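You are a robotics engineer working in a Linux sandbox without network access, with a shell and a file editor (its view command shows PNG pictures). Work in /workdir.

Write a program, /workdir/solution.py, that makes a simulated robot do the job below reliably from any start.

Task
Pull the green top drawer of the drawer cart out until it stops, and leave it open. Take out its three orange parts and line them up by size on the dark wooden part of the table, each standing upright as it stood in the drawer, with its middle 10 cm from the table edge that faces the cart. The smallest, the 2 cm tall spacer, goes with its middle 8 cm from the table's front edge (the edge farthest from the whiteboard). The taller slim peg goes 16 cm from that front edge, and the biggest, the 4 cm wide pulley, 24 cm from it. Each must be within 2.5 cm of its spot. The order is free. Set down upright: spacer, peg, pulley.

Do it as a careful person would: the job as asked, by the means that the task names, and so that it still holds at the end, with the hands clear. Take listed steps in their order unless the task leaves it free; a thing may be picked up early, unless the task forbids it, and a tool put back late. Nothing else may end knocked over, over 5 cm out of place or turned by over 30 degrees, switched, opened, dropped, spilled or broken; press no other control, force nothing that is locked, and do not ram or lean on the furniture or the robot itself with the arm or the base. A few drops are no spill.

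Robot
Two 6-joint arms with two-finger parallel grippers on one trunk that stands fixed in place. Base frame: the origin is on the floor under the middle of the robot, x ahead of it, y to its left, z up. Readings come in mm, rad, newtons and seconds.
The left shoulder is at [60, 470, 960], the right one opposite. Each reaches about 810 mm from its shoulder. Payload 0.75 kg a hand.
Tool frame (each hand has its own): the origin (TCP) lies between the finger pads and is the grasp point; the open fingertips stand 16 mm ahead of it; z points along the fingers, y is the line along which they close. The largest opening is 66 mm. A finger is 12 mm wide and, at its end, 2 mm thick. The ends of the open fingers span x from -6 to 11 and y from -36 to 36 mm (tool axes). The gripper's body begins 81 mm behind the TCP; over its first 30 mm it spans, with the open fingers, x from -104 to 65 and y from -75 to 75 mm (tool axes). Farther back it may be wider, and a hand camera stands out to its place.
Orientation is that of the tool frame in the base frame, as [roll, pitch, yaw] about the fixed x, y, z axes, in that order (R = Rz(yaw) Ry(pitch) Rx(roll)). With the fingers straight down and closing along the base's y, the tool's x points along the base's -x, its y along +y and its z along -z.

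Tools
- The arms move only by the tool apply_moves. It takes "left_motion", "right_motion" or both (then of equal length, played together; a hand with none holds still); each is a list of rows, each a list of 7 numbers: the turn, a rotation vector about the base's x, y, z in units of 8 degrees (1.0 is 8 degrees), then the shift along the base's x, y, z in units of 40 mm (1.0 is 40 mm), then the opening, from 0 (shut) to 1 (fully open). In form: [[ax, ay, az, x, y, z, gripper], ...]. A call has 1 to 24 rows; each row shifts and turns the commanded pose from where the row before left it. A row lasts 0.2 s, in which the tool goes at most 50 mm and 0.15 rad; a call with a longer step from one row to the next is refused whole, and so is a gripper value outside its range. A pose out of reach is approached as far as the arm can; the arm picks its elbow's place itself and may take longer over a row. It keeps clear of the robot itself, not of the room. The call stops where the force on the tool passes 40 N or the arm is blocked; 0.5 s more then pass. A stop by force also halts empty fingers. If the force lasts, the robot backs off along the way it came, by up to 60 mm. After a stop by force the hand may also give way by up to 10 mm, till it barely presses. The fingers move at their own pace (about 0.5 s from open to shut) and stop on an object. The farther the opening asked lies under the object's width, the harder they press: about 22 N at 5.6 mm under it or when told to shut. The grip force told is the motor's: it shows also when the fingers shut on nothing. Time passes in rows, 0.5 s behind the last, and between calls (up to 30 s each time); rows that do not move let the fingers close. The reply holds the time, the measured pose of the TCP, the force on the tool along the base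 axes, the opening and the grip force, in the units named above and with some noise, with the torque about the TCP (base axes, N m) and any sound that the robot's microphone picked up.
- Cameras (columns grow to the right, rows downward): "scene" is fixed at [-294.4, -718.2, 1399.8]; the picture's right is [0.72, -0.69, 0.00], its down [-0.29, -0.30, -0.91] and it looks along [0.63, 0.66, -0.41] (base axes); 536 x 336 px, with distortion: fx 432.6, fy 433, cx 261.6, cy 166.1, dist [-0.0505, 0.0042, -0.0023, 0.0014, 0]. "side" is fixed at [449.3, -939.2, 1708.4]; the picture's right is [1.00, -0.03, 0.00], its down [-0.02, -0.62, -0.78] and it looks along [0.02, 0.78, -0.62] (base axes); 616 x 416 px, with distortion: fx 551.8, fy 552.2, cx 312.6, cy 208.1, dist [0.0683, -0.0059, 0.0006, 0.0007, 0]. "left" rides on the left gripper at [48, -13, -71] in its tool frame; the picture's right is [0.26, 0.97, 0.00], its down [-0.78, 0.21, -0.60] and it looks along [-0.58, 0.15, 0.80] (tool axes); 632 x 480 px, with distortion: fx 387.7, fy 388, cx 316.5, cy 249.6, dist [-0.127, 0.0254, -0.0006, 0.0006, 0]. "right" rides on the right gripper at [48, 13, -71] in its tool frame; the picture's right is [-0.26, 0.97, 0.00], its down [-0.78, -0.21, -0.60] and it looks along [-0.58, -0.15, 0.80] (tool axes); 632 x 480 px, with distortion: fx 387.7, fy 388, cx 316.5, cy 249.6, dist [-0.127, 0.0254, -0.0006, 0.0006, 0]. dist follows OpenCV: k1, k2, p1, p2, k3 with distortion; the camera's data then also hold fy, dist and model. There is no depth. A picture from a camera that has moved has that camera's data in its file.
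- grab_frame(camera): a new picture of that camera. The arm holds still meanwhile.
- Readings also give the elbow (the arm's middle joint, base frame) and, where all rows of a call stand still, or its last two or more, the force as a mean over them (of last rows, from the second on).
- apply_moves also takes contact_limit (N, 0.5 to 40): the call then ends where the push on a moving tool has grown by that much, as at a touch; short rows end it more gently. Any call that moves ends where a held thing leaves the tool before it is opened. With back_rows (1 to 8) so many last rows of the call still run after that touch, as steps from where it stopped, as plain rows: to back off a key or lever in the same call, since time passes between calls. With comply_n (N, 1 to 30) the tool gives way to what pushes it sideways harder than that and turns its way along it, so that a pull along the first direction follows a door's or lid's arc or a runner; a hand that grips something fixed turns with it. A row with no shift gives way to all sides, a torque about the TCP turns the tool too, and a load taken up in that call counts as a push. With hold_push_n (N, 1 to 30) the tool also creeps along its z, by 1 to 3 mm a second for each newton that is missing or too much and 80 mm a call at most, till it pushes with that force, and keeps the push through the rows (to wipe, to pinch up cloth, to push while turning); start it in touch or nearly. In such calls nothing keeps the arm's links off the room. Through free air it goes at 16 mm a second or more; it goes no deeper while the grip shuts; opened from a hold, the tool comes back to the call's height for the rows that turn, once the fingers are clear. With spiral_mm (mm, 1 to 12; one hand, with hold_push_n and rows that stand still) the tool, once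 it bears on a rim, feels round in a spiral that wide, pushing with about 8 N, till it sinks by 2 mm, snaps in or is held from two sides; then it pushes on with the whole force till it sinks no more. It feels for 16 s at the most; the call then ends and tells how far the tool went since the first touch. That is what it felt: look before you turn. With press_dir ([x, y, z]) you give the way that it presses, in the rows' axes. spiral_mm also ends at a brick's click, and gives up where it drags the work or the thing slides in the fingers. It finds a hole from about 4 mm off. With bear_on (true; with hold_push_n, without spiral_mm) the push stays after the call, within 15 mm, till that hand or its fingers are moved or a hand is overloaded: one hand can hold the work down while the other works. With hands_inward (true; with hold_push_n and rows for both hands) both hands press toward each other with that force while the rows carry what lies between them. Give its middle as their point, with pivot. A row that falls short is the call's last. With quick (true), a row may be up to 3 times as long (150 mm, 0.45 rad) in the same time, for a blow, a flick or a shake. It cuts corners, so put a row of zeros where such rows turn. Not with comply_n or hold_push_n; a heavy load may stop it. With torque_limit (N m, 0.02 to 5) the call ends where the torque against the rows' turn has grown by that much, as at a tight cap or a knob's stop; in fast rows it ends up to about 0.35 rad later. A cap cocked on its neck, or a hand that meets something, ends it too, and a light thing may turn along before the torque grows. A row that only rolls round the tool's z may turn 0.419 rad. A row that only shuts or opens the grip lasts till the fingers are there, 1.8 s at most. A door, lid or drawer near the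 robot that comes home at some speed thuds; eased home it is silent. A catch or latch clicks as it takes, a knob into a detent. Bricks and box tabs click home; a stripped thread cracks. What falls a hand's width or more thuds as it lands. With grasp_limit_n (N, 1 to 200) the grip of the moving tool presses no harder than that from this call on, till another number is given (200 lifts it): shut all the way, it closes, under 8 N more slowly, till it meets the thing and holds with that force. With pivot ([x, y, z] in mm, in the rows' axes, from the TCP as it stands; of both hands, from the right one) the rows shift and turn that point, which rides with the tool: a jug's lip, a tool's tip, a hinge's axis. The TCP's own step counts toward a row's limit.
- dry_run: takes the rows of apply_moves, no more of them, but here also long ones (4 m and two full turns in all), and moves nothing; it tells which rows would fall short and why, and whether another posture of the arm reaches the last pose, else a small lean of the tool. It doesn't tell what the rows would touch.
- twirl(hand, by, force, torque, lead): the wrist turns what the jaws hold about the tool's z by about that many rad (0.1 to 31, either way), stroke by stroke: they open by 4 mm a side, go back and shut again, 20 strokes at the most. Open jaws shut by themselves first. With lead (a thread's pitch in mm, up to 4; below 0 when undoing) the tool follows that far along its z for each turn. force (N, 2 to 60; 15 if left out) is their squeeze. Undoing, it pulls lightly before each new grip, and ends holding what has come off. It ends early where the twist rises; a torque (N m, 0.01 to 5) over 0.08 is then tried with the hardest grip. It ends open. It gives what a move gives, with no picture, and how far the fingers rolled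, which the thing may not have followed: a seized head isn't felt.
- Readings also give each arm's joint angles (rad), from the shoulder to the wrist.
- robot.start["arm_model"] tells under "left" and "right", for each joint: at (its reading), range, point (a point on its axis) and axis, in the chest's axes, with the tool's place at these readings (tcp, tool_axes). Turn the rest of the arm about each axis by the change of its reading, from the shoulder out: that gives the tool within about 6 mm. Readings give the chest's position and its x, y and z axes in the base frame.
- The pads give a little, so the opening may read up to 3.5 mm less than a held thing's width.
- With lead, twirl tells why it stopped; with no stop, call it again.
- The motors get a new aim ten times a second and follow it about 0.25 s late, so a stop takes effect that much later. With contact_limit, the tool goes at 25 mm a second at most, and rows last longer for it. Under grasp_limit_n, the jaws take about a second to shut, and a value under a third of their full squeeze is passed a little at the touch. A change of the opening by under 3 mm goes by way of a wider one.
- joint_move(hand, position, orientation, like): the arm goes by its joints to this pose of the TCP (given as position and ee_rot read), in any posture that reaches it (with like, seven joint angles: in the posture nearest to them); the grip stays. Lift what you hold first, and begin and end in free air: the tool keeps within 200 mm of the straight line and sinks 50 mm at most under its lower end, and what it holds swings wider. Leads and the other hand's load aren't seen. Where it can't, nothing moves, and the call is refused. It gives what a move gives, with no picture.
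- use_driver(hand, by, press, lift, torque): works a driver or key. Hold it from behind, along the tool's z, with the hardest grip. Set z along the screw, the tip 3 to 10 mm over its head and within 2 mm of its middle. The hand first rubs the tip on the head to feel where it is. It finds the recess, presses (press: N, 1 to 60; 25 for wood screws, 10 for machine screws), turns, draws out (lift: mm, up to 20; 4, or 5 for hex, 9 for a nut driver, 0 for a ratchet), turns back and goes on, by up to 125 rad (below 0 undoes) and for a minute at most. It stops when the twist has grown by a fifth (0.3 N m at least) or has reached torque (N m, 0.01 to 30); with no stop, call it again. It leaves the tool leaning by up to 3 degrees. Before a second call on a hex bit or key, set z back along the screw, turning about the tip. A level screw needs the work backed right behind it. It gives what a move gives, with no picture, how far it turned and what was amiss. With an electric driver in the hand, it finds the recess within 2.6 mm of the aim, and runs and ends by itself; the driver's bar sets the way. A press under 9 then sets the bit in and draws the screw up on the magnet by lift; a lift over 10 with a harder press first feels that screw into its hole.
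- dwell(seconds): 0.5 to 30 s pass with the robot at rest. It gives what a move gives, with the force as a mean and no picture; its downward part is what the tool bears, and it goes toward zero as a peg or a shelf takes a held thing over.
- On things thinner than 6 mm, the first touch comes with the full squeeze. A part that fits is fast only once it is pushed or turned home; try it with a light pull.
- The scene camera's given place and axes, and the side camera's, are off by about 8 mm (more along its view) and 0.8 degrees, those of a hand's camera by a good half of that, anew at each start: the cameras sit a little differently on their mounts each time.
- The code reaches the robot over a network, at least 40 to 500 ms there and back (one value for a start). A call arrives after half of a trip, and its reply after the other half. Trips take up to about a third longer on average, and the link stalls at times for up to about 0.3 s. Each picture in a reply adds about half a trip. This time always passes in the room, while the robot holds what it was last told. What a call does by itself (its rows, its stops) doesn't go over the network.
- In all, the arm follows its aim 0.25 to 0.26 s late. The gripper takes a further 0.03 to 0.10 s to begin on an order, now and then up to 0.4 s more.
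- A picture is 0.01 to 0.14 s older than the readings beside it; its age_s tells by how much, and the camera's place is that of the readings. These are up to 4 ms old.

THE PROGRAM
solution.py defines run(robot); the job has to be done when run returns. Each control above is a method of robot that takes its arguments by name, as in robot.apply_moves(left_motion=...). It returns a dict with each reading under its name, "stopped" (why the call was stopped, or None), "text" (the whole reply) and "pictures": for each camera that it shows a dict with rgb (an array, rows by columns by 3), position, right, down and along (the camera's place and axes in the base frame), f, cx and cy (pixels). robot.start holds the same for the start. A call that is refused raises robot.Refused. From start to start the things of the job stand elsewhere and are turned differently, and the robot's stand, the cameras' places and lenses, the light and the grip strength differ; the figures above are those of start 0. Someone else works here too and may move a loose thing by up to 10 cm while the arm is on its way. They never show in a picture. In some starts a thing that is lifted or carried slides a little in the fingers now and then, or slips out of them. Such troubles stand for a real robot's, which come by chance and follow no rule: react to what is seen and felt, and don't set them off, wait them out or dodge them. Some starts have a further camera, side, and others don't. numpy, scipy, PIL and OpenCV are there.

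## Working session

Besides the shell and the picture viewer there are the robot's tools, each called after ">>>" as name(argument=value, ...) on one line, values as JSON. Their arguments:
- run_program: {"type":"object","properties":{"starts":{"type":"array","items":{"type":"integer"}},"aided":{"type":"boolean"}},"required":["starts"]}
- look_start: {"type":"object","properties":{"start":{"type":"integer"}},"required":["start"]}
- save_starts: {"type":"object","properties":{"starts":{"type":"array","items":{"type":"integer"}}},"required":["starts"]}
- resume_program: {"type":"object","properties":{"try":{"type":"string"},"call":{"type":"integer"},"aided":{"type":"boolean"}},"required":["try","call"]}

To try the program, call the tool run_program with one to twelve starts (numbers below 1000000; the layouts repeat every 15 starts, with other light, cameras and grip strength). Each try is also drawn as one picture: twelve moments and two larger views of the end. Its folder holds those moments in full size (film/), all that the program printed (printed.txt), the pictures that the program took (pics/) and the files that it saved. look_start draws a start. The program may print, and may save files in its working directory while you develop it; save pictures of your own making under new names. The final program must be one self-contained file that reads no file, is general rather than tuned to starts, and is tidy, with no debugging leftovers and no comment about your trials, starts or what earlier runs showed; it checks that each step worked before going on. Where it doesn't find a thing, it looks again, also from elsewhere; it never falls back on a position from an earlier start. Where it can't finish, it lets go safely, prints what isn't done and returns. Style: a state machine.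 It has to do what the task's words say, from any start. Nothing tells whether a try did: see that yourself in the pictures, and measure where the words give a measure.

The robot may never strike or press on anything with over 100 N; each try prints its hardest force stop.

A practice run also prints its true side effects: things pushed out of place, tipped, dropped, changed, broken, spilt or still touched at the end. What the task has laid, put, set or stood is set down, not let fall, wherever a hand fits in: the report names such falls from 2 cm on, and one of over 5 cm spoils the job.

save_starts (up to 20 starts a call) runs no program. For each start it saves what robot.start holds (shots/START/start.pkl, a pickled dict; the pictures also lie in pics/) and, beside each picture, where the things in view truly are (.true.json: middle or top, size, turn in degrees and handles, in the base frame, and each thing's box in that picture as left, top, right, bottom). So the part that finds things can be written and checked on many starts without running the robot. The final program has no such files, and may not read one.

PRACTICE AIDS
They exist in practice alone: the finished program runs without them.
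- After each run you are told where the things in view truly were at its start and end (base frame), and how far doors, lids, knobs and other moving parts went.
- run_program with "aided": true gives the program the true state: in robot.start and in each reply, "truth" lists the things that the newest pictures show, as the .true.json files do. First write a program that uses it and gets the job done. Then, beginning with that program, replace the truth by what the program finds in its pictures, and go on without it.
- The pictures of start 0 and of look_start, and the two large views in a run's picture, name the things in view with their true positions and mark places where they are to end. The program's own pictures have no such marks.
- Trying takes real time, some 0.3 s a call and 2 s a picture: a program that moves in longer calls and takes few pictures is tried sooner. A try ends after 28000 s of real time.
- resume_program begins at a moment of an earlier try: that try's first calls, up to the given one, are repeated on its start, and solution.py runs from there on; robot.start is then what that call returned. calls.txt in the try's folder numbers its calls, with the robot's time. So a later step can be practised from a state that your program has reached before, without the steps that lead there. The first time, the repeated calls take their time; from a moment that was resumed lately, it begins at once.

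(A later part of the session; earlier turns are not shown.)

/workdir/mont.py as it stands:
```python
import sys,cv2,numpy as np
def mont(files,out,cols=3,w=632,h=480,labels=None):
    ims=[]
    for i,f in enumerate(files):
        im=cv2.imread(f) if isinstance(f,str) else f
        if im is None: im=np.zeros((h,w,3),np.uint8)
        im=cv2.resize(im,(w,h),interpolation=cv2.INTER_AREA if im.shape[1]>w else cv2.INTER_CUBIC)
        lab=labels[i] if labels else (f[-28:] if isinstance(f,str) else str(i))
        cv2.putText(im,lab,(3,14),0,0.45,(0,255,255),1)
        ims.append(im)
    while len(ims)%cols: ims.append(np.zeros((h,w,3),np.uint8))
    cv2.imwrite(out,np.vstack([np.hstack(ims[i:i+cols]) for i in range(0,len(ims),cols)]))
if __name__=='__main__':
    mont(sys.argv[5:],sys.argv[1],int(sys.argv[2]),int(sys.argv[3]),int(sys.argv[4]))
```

View /workdir/v/r.png

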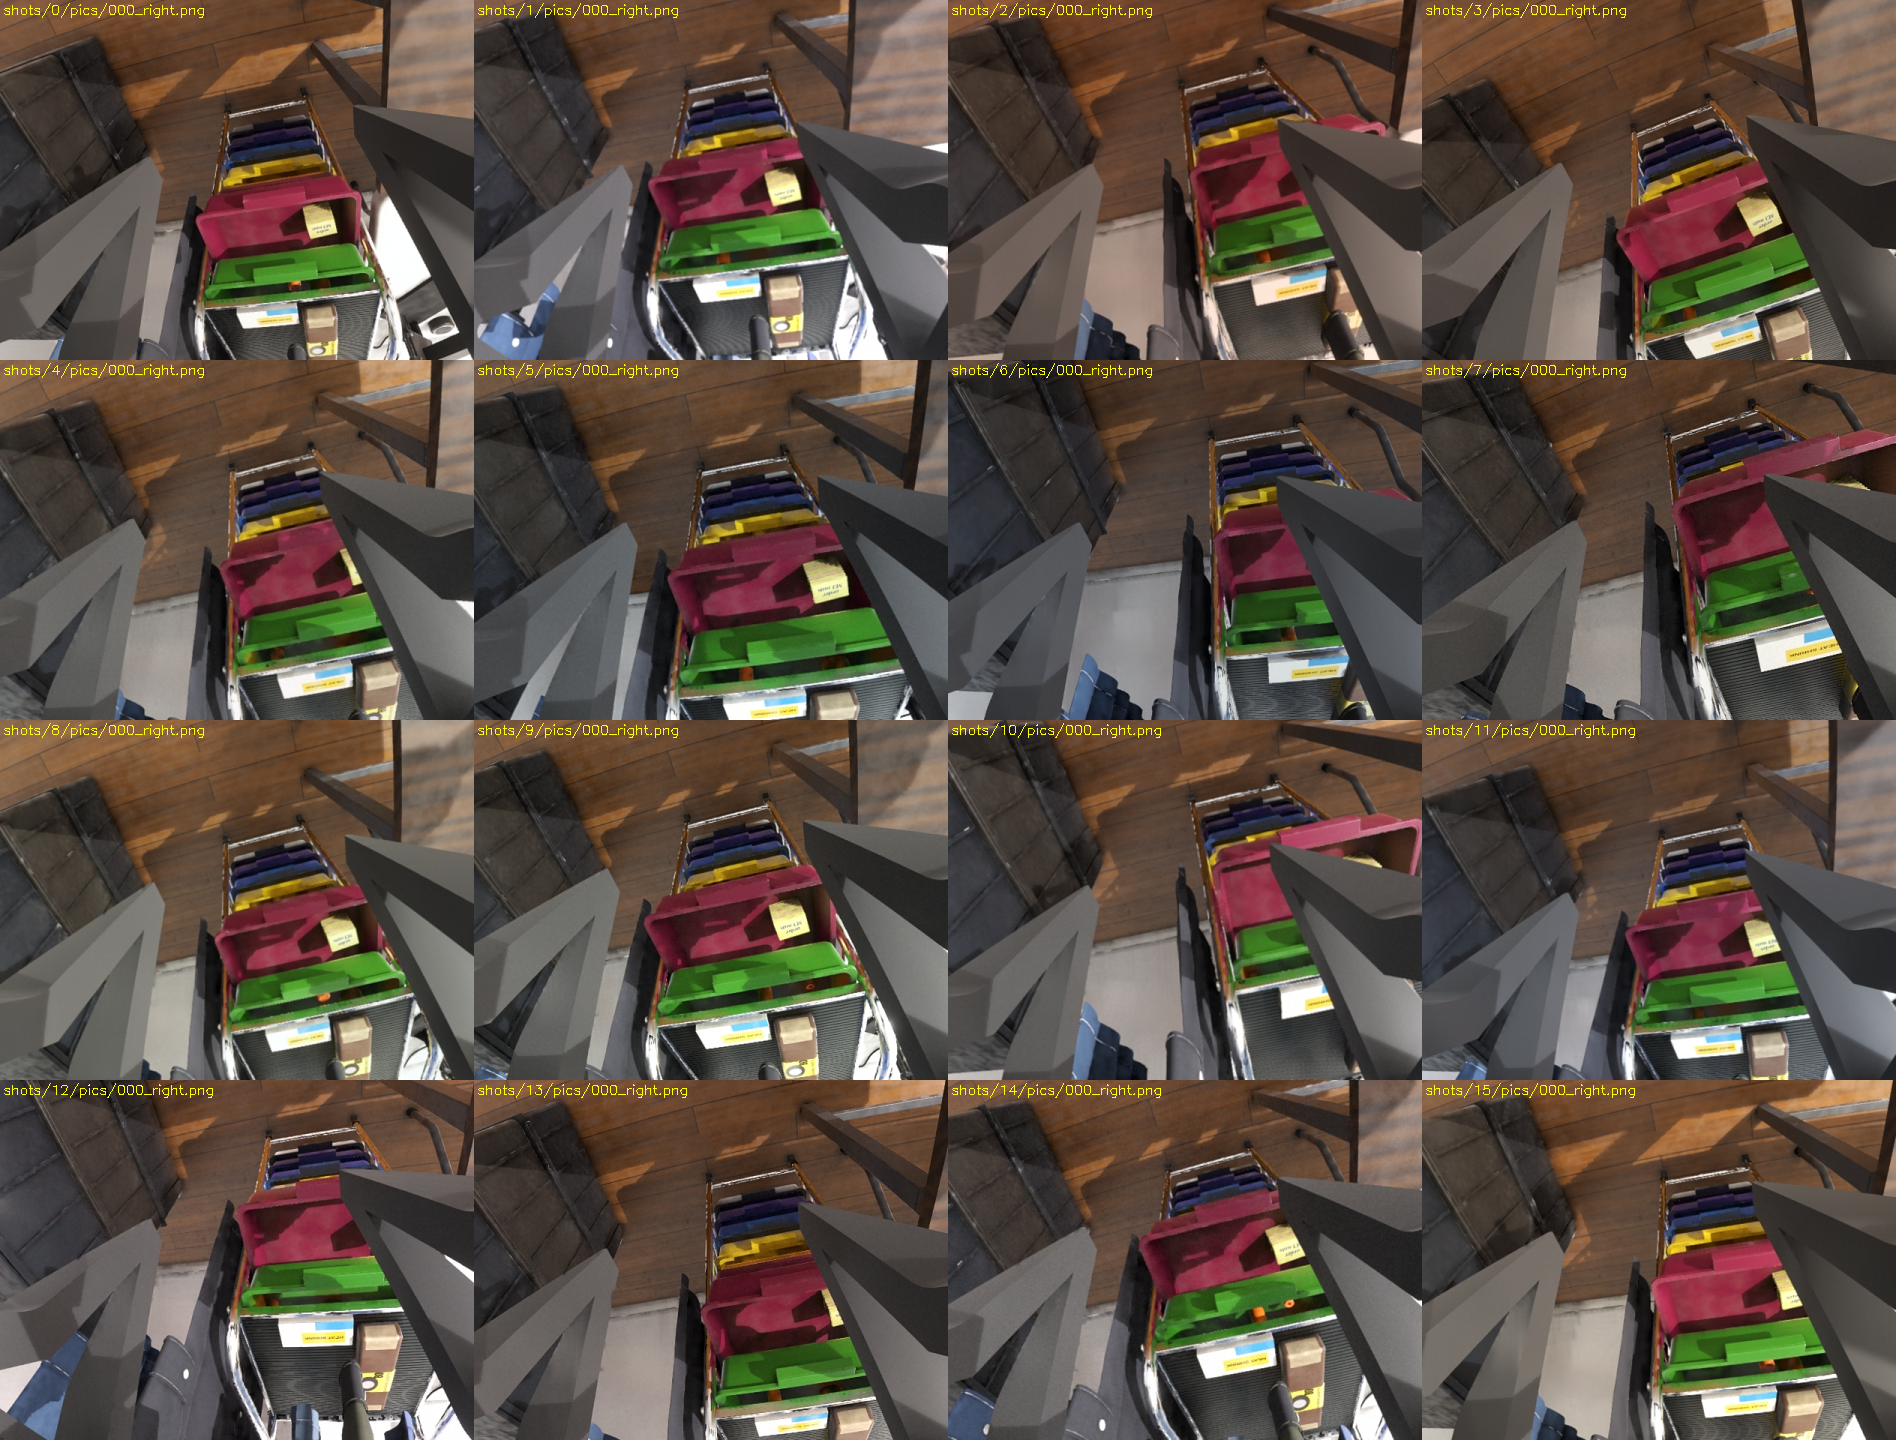

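View /workdir/v/s.png

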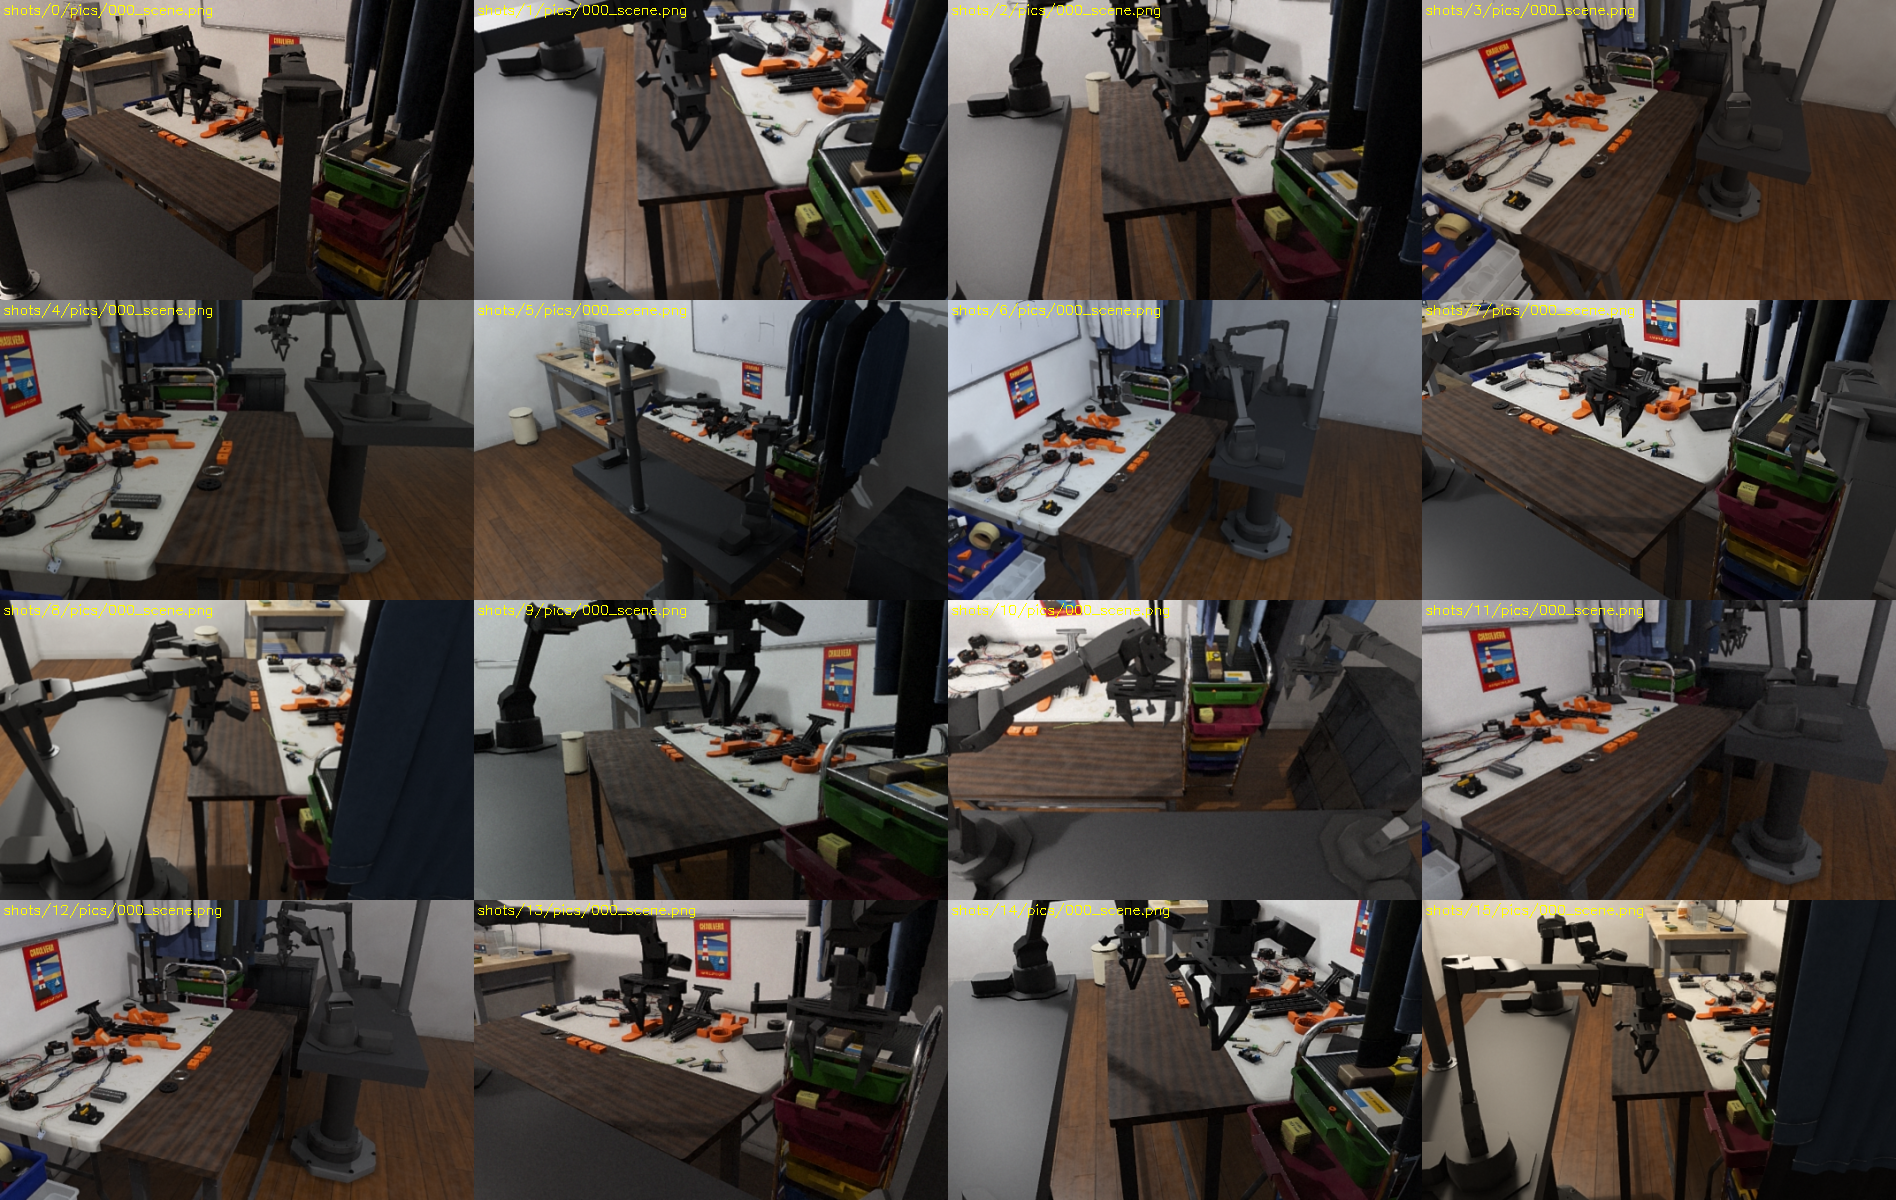

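```bash
cd /workdir; cat > crop.py <<'E'
import sys,cv2
f,x0,y0,x1,y1,s,out=sys.argv[1],*map(int,sys.argv[2:7]),sys.argv[7]
im=cv2.imread(f)[y0:y1,x0:x1]
g=float(sys.argv[8]) if len(sys.argv)>8 else 1
im=(255*(im/255.)**g).astype('uint8')
cv2.imwrite(out,cv2.resize(im,None,fx=s,fy=s,interpolation=cv2.INTER_CUBIC))
E
python3 crop.py shots/9/pics/000_right.png 200 180 580 440 4 v/a.png; python3 crop.py shots/14/pics/000_scene.png 336 120 536 336 5 v/b.png 0.6
```

```text
(no output)
```

View /workdir/v/a.png

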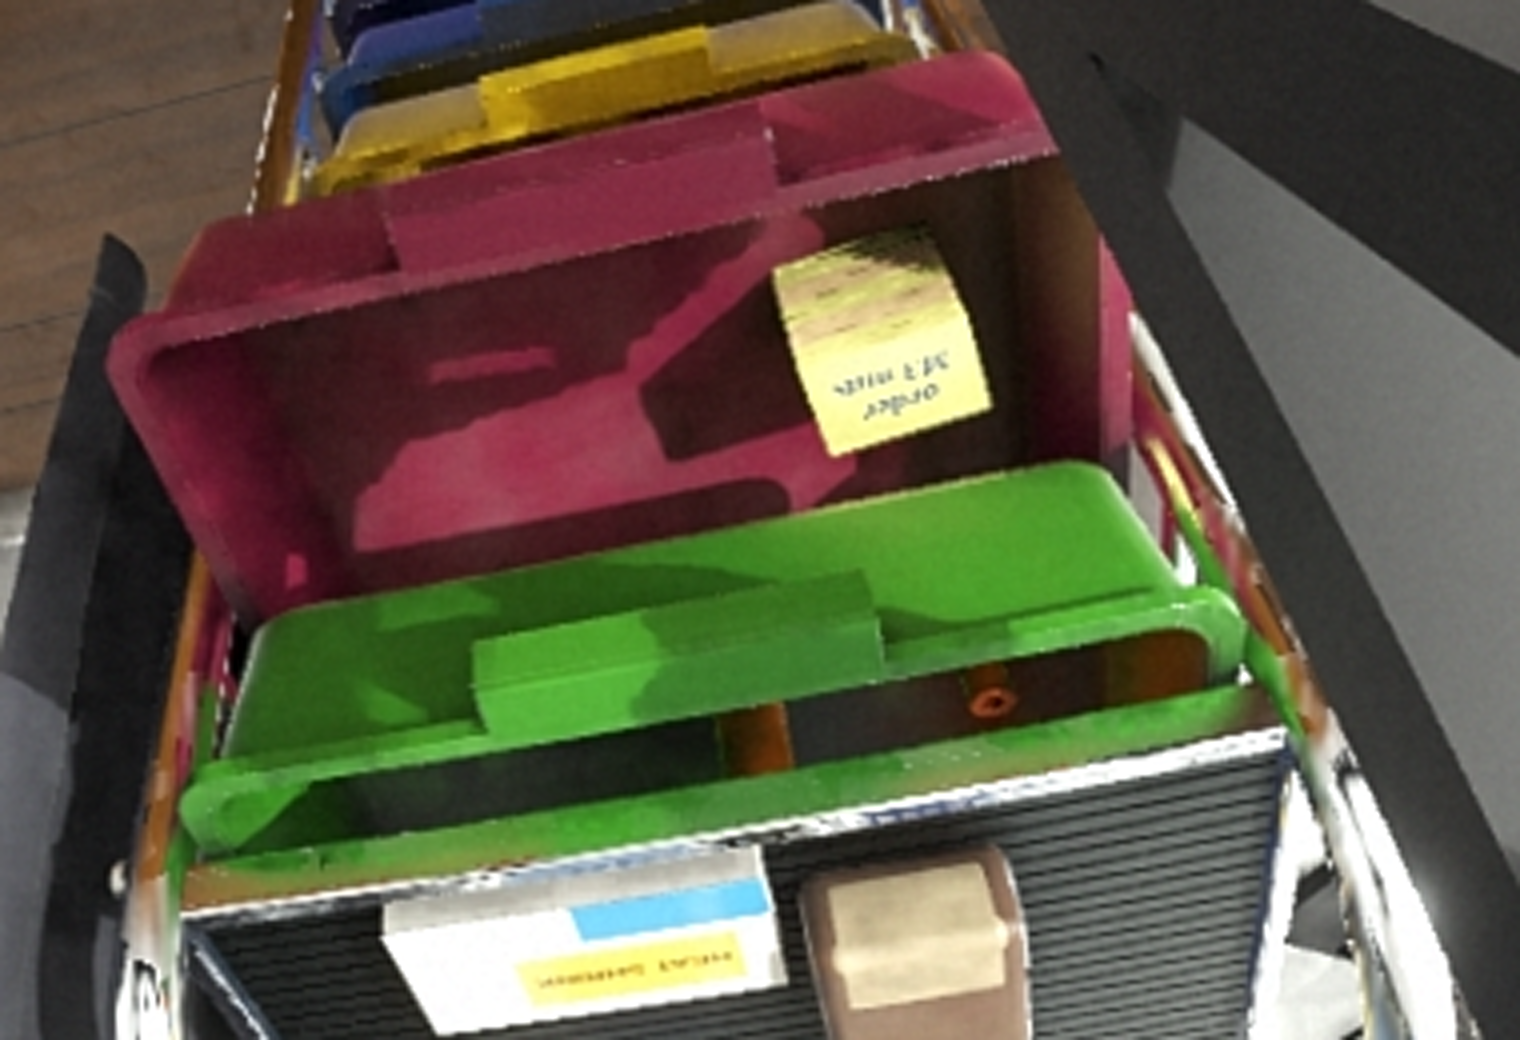

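View /workdir/v/b.png

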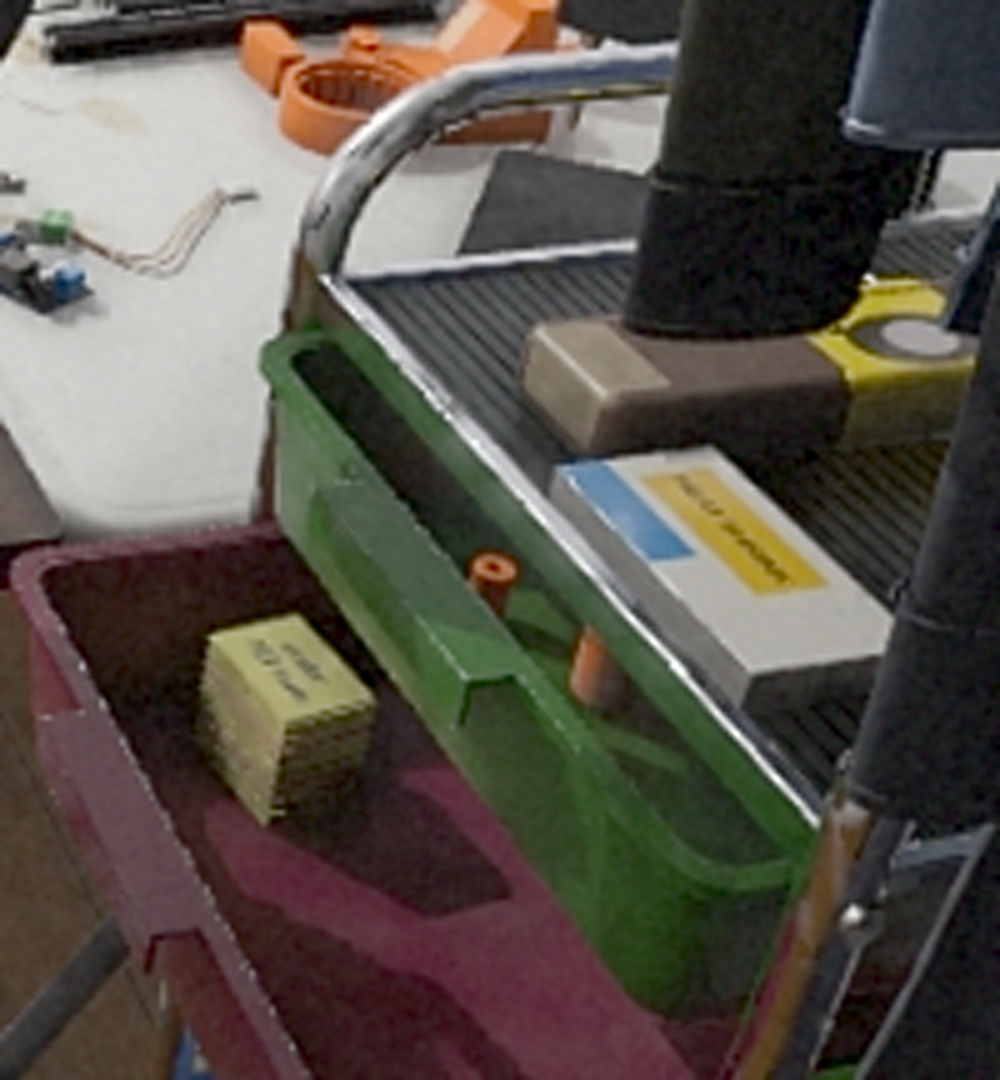

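```bash
cd /workdir; cat > base.py <<'E'
import numpy as np, cv2, pickle
from scipy.spatial.transform import Rotation as Rot
DOWN=np.diag([-1.,1.,-1.])
def ori(yaw=0,tilt=0,roll=0):
    # roll about tool z, then tilt forward, then yaw
    return Rot.from_euler('z',yaw,degrees=True).as_matrix()@Rot.from_euler('y',-tilt,degrees=True).as_matrix()@Rot.from_euler('z',roll,degrees=True).as_matrix()@DOWN
class Arm:
    def __init__(s,robot,side='right'):
        s.r=robot; s.side=side; s.last=robot.start; s.g=s.last[side+'_opening']/66
        s.g=min(max(s.g,0),1)
        s.cp,s.cR=s.pose(); s.log=[]
    def pose(s):
        return np.array(s.last[s.side+'_position'],float),Rot.from_euler('xyz',s.last[s.side+'_ee_rot']).as_matrix()
    def move(s,p=None,R=None,g=None,step=30,astep=0.12,hold=0,**kw):
        p=s.cp if p is None else np.array(p,float); R=s.cR if R is None else R
        if g is not None: s.g=g
        rv=Rot.from_matrix(R@s.cR.T).as_rotvec(); d=p-s.cp
        n=int(max(1,np.ceil(np.linalg.norm(d)/step),np.ceil(np.linalg.norm(rv)/astep)))
        rows=[list(np.degrees(rv)/8/n)+list(d/40/n)+[s.g]]*n+[[0]*6+[s.g]]*hold
        while rows:
            s.last=s.r.apply_moves(**{s.side+'_motion':rows[:24]},**kw); rows=rows[24:]
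            if s.last['stopped']: print('STOP',s.last['stopped']); break
        s.cp,s.cR=p,R
        q,Q=s.pose()
        print('t',s.last['time'],'cmd',p.round(1),'err',(q-p).round(1),np.degrees(Rot.from_matrix(Q@R.T).as_rotvec()).round(1),'F',s.last[s.side+'_wrist_force'],'op',s.last[s.side+'_opening'],s.last[s.side+'_gripper_force'],list(s.last.get('pictures',{})))
        return s.last
    def snap(s,cam=None,tag=''):
        r=s.r.grab_frame(camera=cam or s.side)
        s.log.append((tag,dict(s.last,pictures=None),r))
        return r
    def save(s):
        pickle.dump(s.log,open('log.pkl','wb'))
E
cat base.py - > solution.py <<'E'
def run(robot):
    a=Arm(robot)
    T={t['name']:t for t in robot.start['truth']}
    h=np.array(T['green cart drawer']['handles'][0])
    r=a.snap(); print(r['text']); print(r.keys())
    r=a.move(h+[-200,0,150],ori()); print(r['text']); a.snap()
    a.move(g=0.5,hold=3); a.snap()
    a.move(g=0,hold=3); a.snap()
    a.move(h+[-120,0,100],ori(),g=1); a.snap()
    a.move(h+[-40,0,90],ori(0,-15)); a.snap()
    a.move(h+[-20,0,60],ori(0,0)); a.snap()
    a.move(h+[-120,0,40],ori(0,40)); a.snap()
    a.move(h+[-100,0,100],ori(0,0))
    a.move(h+[0,-30,90],ori(90,0)); a.snap(); a.snap('scene')
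    a.move(h+[10,0,45],ori(90,0)); a.snap(); a.snap('scene')
    a.move(h+[-100,0,120],ori(90,0))
    a.move([350,-100,950],ori(60,0)); a.snap()
    a.move([350,0,950],ori(0,-10)); a.snap()
    a.move([350,30,830],ori(0,0)); a.snap()
    a.move([430,30,830],ori(60,0)); a.snap()
    a.save()
E
```

```text
(no output)
```

>>> run_program(starts=[1], aided=true)

```text
start 1: the program ran to its end; ended at 31 s after 31 calls; force stops 0; side effects: cart drawer was not taken as far as it goes; picture: runs/002_start1/film.png
truly, at the start (base frame, mm): green cart drawer middle [815.0, -250.0, 800.0], slid to 26.0 (shut 0.0, open 260.0); long printed spacer middle [689.0, -151.0, 797.0], turned -131.0 degrees; work table top [763.0, 540.0, 740.0], turned -90.0 degrees; solid printed peg middle [722.0, -297.0, 809.0], turned 37.0 degrees; heat shrink pack middle [717.0, -290.0, 872.0], turned -90.0 degrees; voltage converter board middle [657.0, 126.0, 748.0], turned 118.0 degrees; sticky note block middle [653.0, -175.0, 727.0], turned -82.0 degrees; bus adapter board middle [662.0, 180.0, 746.0], turned -29.0 degrees
truly, at the end (base frame, mm): green cart drawer middle [812.0, -250.0, 800.0], slid to 28.6 (shut 0.0, open 260.0); long printed spacer middle [687.0, -151.0, 797.0], turned -131.0 degrees; work table top [763.0, 540.0, 740.0], turned -90.0 degrees; solid printed peg middle [720.0, -297.0, 809.0], turned 37.0 degrees; voltage converter board middle [657.0, 126.0, 748.0], turned 118.0 degrees; sticky note block middle [653.0, -175.0, 727.0], turned -82.0 degrees; bus adapter board middle [662.0, 180.0, 746.0], turned -29.0 degrees; bus adapter board middle [661.0, 230.0, 746.0], turned 164.0 degrees; signal wire middle [740.0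, 148.0, 742.0]; signal wire middle [740.0, 155.0, 742.0]; signal wire middle [740.0, 161.0, 742.0]; signal wire middle [594.0, 334.0, 741.0]; signal wire middle [596.0, 336.0, 741.0]; upper maroon cart drawer middle [729.0, -250.0, 715.0], slid to 112.0 (shut 0.0, open 260.0); heat shrink pack middle [717.0, -290.0, 872.0], turned -90.0 degrees
truly, parts that move: green cart drawer slides from 0 (shut) to 260 (open) mm: 26 at the start, 26 to 28.6 on the way, 28.6 at the end; upper maroon cart drawer slides from 0 (shut) to 260 (open) mm: 112 at the start, 112 to 112 on the way, 112 at the end; lower maroon cart drawer slides from 0 (shut) to 260 (open) mm: 60 at the start, 60 to 60 on the way, 60 at the end; orange cart drawer slides from 0 (shut) to 260 (open) mm: 0 at the start, 0 to 0 on the way, 0 at the end
taken
dict_keys(['stopped', 'text', 'taken', 'truth', 'pictures'])
t 1.6 cmd [ 433. -250.  994.] err [-6.  -1.8  2.5] [0.  0.  0.1] F [-14.2, -7.7, -3.3] op 65.9 0.1 []
time: 1.6
left_position: [347.4, 69.0, 1030.9]
left_ee_rot: [3.131, -0.007, -3.141]
left_wrist_force: [-2.0, 4.0, -2.0]
left_ft_torque: [-0.05, 0.0, 0.0]
left_opening: 65.9
left_gripper_force: 0.0
left_joint angles: [0.949, 0.51, 0.0, 0.935, 0.0, 1.709, 0.948]
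left_elbow: [175.2, 309.1, 1193.0]
right_position: [427.0, -251.8, 996.5]
right_ee_rot: [3.141, 0.0, -3.14]
right_wrist_force: [-14.2, -7.7, -3.3]
right_ft_torque: [-0.31, 0.3, 0.01]
right_opening: 65.9
right_gripper_force: 0.1
right_joint angles: [0.536, 0.243, 0.0, 1.464, 0.0, 1.435, 0.532]
right_elbow: [170.9, -404.1, 1236.9]
right joints allow a turn about the tool's z of: [2.443, -3.491]
chest position: [-0.2, 0.1, 960.0]
chest axes: [[1.0, 0.0, 0.0], [0.0, 1.0, 0.0], [0.0, 0.0, 1.0]]
t 3.5 cmd [ 433. -250.  994.] err [-4.9 -2.1  2.6] [-0.  -0.2  0.1] F [-13.4, -8.0, -3.7] op 33.0 0.1 []
t 5.4 cmd [ 433. -250.  994.] err [-4.4 -2.   2.8] [ 0.3 -0.1  0. ] F [-10.2, -5.5, -1.3] op 0.0 18.7 []
t 7.1 cmd [ 513. -250.  944.] err [-4.9 -2.6  0.5] [0.1 0.1 0. ] F [-18.8, -7.9, -3.8] op 65.9 0.1 []
t 8.8 cmd [ 593. -250.  934.] err [-30.5  -2.4  -5.6] [-0.4 -4.2 -0. ] F [0.2, 1.0, 1.7] op 65.9 0.1 []
t 10.3 cmd [ 613. -250.  904.] err [-32.   -4.6 -18.2] [-0.2 -3.1  0.3] F [23.1, 9.9, 0.0] op 65.9 0.2 []
t 12.4 cmd [ 513. -250.  884.] err [-29.8  -4.2  -9. ] [-0.7 -3.8 -0.3] F [10.9, 8.2, -6.5] op 65.9 0.0 []
t 14.6 cmd [ 533. -250.  944.] err [-32.   -1.8   2.5] [ 0.3 -5.6  0. ] F [-15.3, -7.8, -2.9] op 65.9 0.1 []
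t 18.1 cmd [ 633. -280.  934.] err [-30.9   1.1   4.1] [ 5.8  1.3 -0.1] F [-28.7, -9.1, -4.9] op 65.9 0.0 []
t 19.6 cmd [ 643. -250.  889.] err [-32.6  -2.3   3.7] [5.7 1.9 0.1] F [-11.8, -5.3, 2.1] op 65.9 0.1 []
t 21.9 cmd [ 533. -250.  964.] err [-29.9  -0.9 -15.2] [ 4.8  3.6 -0. ] F [17.4, 7.0, -0.2] op 65.9 0.1 []
t 24.1 cmd [ 350. -100.  950.] err [-29.2  -1.4  -7.4] [ 3.4 -0.8  0.1] F [3.2, 4.7, -3.8] op 65.9 0.1 []
t 26.3 cmd [350.   0. 950.] err [-29.6 -44.1   4.1] [ 3.3 -8.7 22.1] F [-13.4, -24.9, -5.3] op 65.9 0.0 []
t 28.2 cmd [350.  30. 830.] err [-29.9 -42.5   8.6] [-0.4 -8.5 24. ] F [1.2, 3.7, 5.1] op 65.9 0.0 []
t 30.9 cmd [430.  30. 830.] err [-33.4 -43.8   1.4] [ 7.3 -4.3 23.7] F [-14.2, -18.5, 0.6] op 65.9 0.1 []
```

```bash
cd /workdir; ls runs/002_start1 runs/002_start1/pics; cat runs/002_start1/calls.txt | cut -c1-200; python3 -c "
import pickle
L=pickle.load(open('runs/002_start1/log.pkl','rb'))
for tag,l,r in L:
    print([x for x in l['text'].split('\n') if not x.startswith(('left_','right_','chest','time','right joints'))], l['right_joint angles'], [k for k in l if not k.startswith(('left_','right_','chest','time'))])
"
```

```text
runs/002_start1:
calls.txt
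film
film.png
log.pkl
pics
printed.txt
solution.py

runs/002_start1/pics:
000_left.json
000_left.png
000_right.json
000_right.png
000_scene.json
000_scene.png
000_side.json
000_side.png
001_right.json
001_right.png
003_right.json
003_right.png
005_right.json
005_right.png
008_right.json
008_right.png
010_right.json
010_right.png
012_right.json
012_right.png
014_right.json
014_right.png
017_right.json
017_right.png
021_right.json
021_right.png
022_scene.json
022_scene.png
024_right.json
024_right.png
025_scene.json
025_scene.png
028_right.json
028_right.png
031_right.json
031_right.png
033_right.json
033_right.png
035_right.json
035_right.png
1 0.1 s grab_frame
2 1.6 s apply_moves
3 1.7 s grab_frame
4 3.5 s apply_moves
5 3.7 s grab_frame
6 5.4 s apply_moves
7 5.6 s grab_frame
8 7.1 s apply_moves
9 7.3 s grab_frame
10 8.8 s apply_moves
11 9.0 s grab_frame
12 10.3 s apply_moves
13 10.5 s grab_frame
14 12.4 s apply_moves
15 12.7 s grab_frame
16 14.6 s apply_moves
17 18.1 s apply_moves
18 18.2 s grab_frame
19 18.5 s grab_frame
20 19.6 s apply_moves
21 19.8 s grab_frame
22 20.1 s grab_frame
23 21.9 s apply_moves
24 24.1 s apply_moves
25 24.3 s grab_frame
26 26.3 s apply_moves
27 26.4 s grab_frame
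28 28.2 s apply_moves
29 28.4 s grab_frame
30 30.9 s apply_moves
31 31.1 s grab_frame
[] [0.621, 0.087, 0.0, 1.504, 0.0, 1.562, 0.62] ['stopped', 'text', 'truth', 'pictures', 'arm_model']
[] [0.536, 0.243, 0.0, 1.464, 0.0, 1.435, 0.532] ['stopped', 'text', "right joints allow a turn about the tool's z of", 'truth', 'pictures']
[] [0.536, 0.244, 0.0, 1.463, -0.002, 1.433, 0.532] ['stopped', 'text', "right joints allow a turn about the tool's z of", 'truth', 'pictures']
[] [0.532, 0.244, 0.0, 1.461, 0.003, 1.433, 0.531] ['stopped', 'text', "right joints allow a turn about the tool's z of", 'truth', 'pictures']
[] [0.45, 0.525, 0.0, 1.199, 0.003, 1.419, 0.449] ['stopped', 'text', "right joints allow a turn about the tool's z of", 'truth', 'pictures']
['right hand out of reach, approached as far as the arm can: row 3 (row 3: the arm is stretched; short by 29.0 mm and 0.087 rad)'] [0.386, 1.058, 0.0, 0.279, 0.072, 1.981, 0.408] ['stopped', 'text', 'right hand out of reach, approached as far as the arm can', "right joints allow a turn about the tool's z of", 'truth', 'pictures']
[] [0.401, 0.799, 0.0, 0.909, -0.024, 1.384, 0.398] ['stopped', 'text', "right joints allow a turn about the tool's z of", 'truth', 'pictures']
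[] [0.654, 0.298, 0.0, 2.049, -1.267, 0.469, 1.737] ['stopped', 'text', "right joints allow a turn about the tool's z of", 'truth', 'pictures']
[] [0.304, 0.93, 0.0, 0.489, 0.105, 1.712, -1.25] ['stopped', 'text', "right joints allow a turn about the tool's z of", 'truth', 'pictures']
[] [0.304, 0.93, 0.0, 0.489, 0.105, 1.712, -1.25] ['stopped', 'text', "right joints allow a turn about the tool's z of", 'truth', 'pictures']
[] [0.342, 1.119, 0.0, 0.271, 0.105, 1.749, -1.213] ['stopped', 'text', "right joints allow a turn about the tool's z of", 'truth', 'pictures']
[] [0.342, 1.119, 0.0, 0.271, 0.105, 1.749, -1.213] ['stopped', 'text', "right joints allow a turn about the tool's z of", 'truth', 'pictures']
[] [0.944, 0.325, 0.0, 1.527, 0.024, 1.236, -0.112] ['stopped', 'text', "right joints allow a turn about the tool's z of", 'truth', 'pictures']
['right hand out of reach, approached as far as the arm can: row 6 (row 6: the arm would meet the other arm; short by 7.0 mm and 0.07 rad)'] [1.011, 0.522, 0.0, 1.171, 0.031, 1.449, 0.616] ['stopped', 'text', 'right hand out of reach, approached as far as the arm can', "right joints allow a turn about the tool's z of", 'truth', 'pictures']
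[] [1.1, 0.674, 0.0, 1.311, -0.136, 1.072, 0.74] ['stopped', 'text', "right joints allow a turn about the tool's z of", 'truth', 'pictures']
[] [0.918, 0.794, 0.0, 1.11, 0.052, 1.098, -0.564] ['stopped', 'text', "right joints allow a turn about the tool's z of", 'truth', 'pictures']
```

View /workdir/runs/002_start1/film.png

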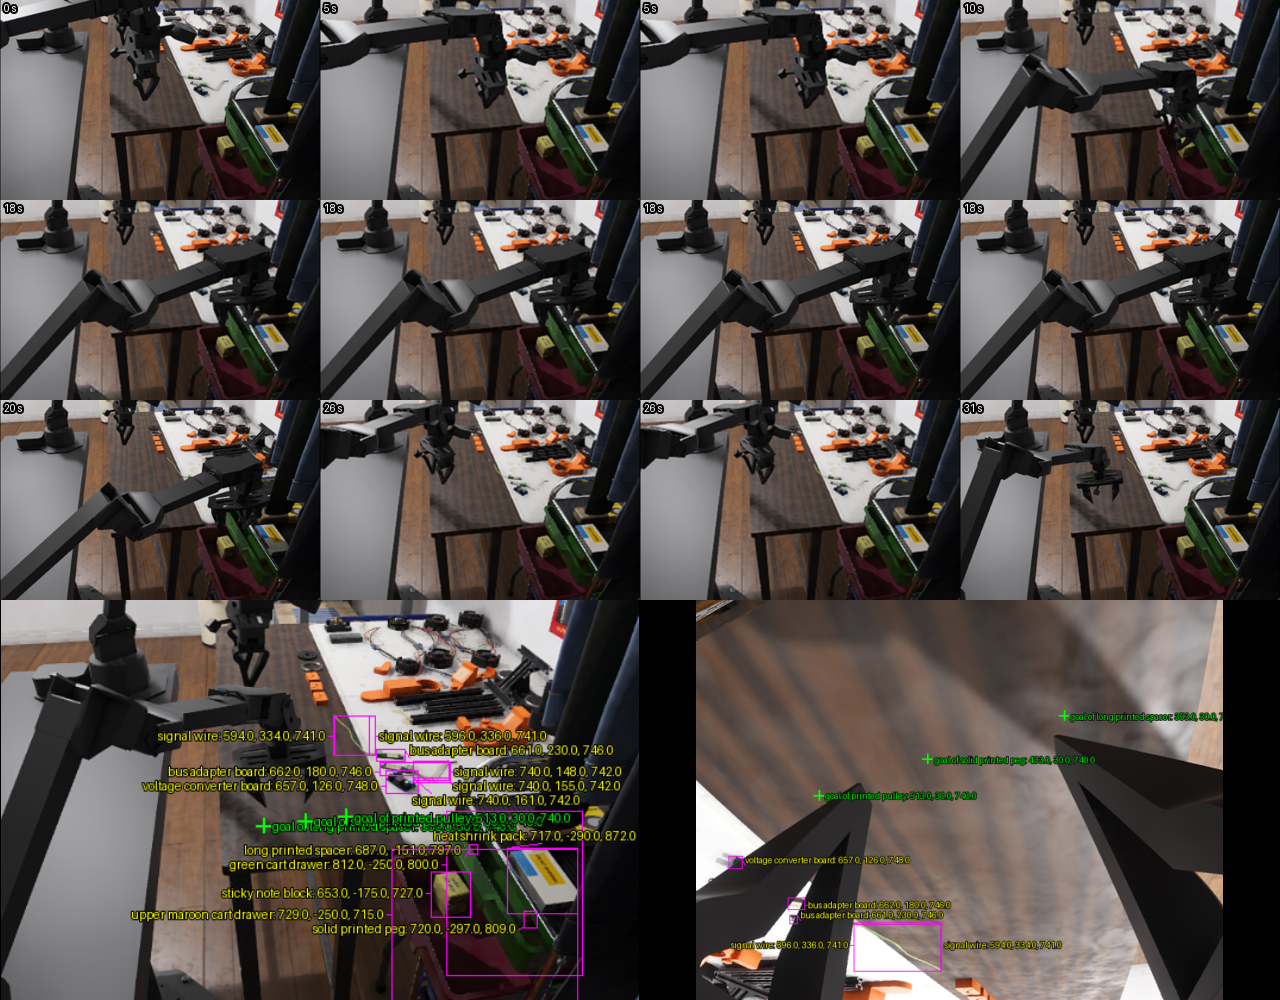

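```bash
cd /workdir; cd runs/002_start1/pics; python3 /workdir/mont.py /workdir/v/a.png 3 632 480 003_right.png 005_right.png 008_right.png 012_right.png 014_right.png 017_right.png 021_right.png 024_right.png 028_right.png
```

```text
(no output)
```

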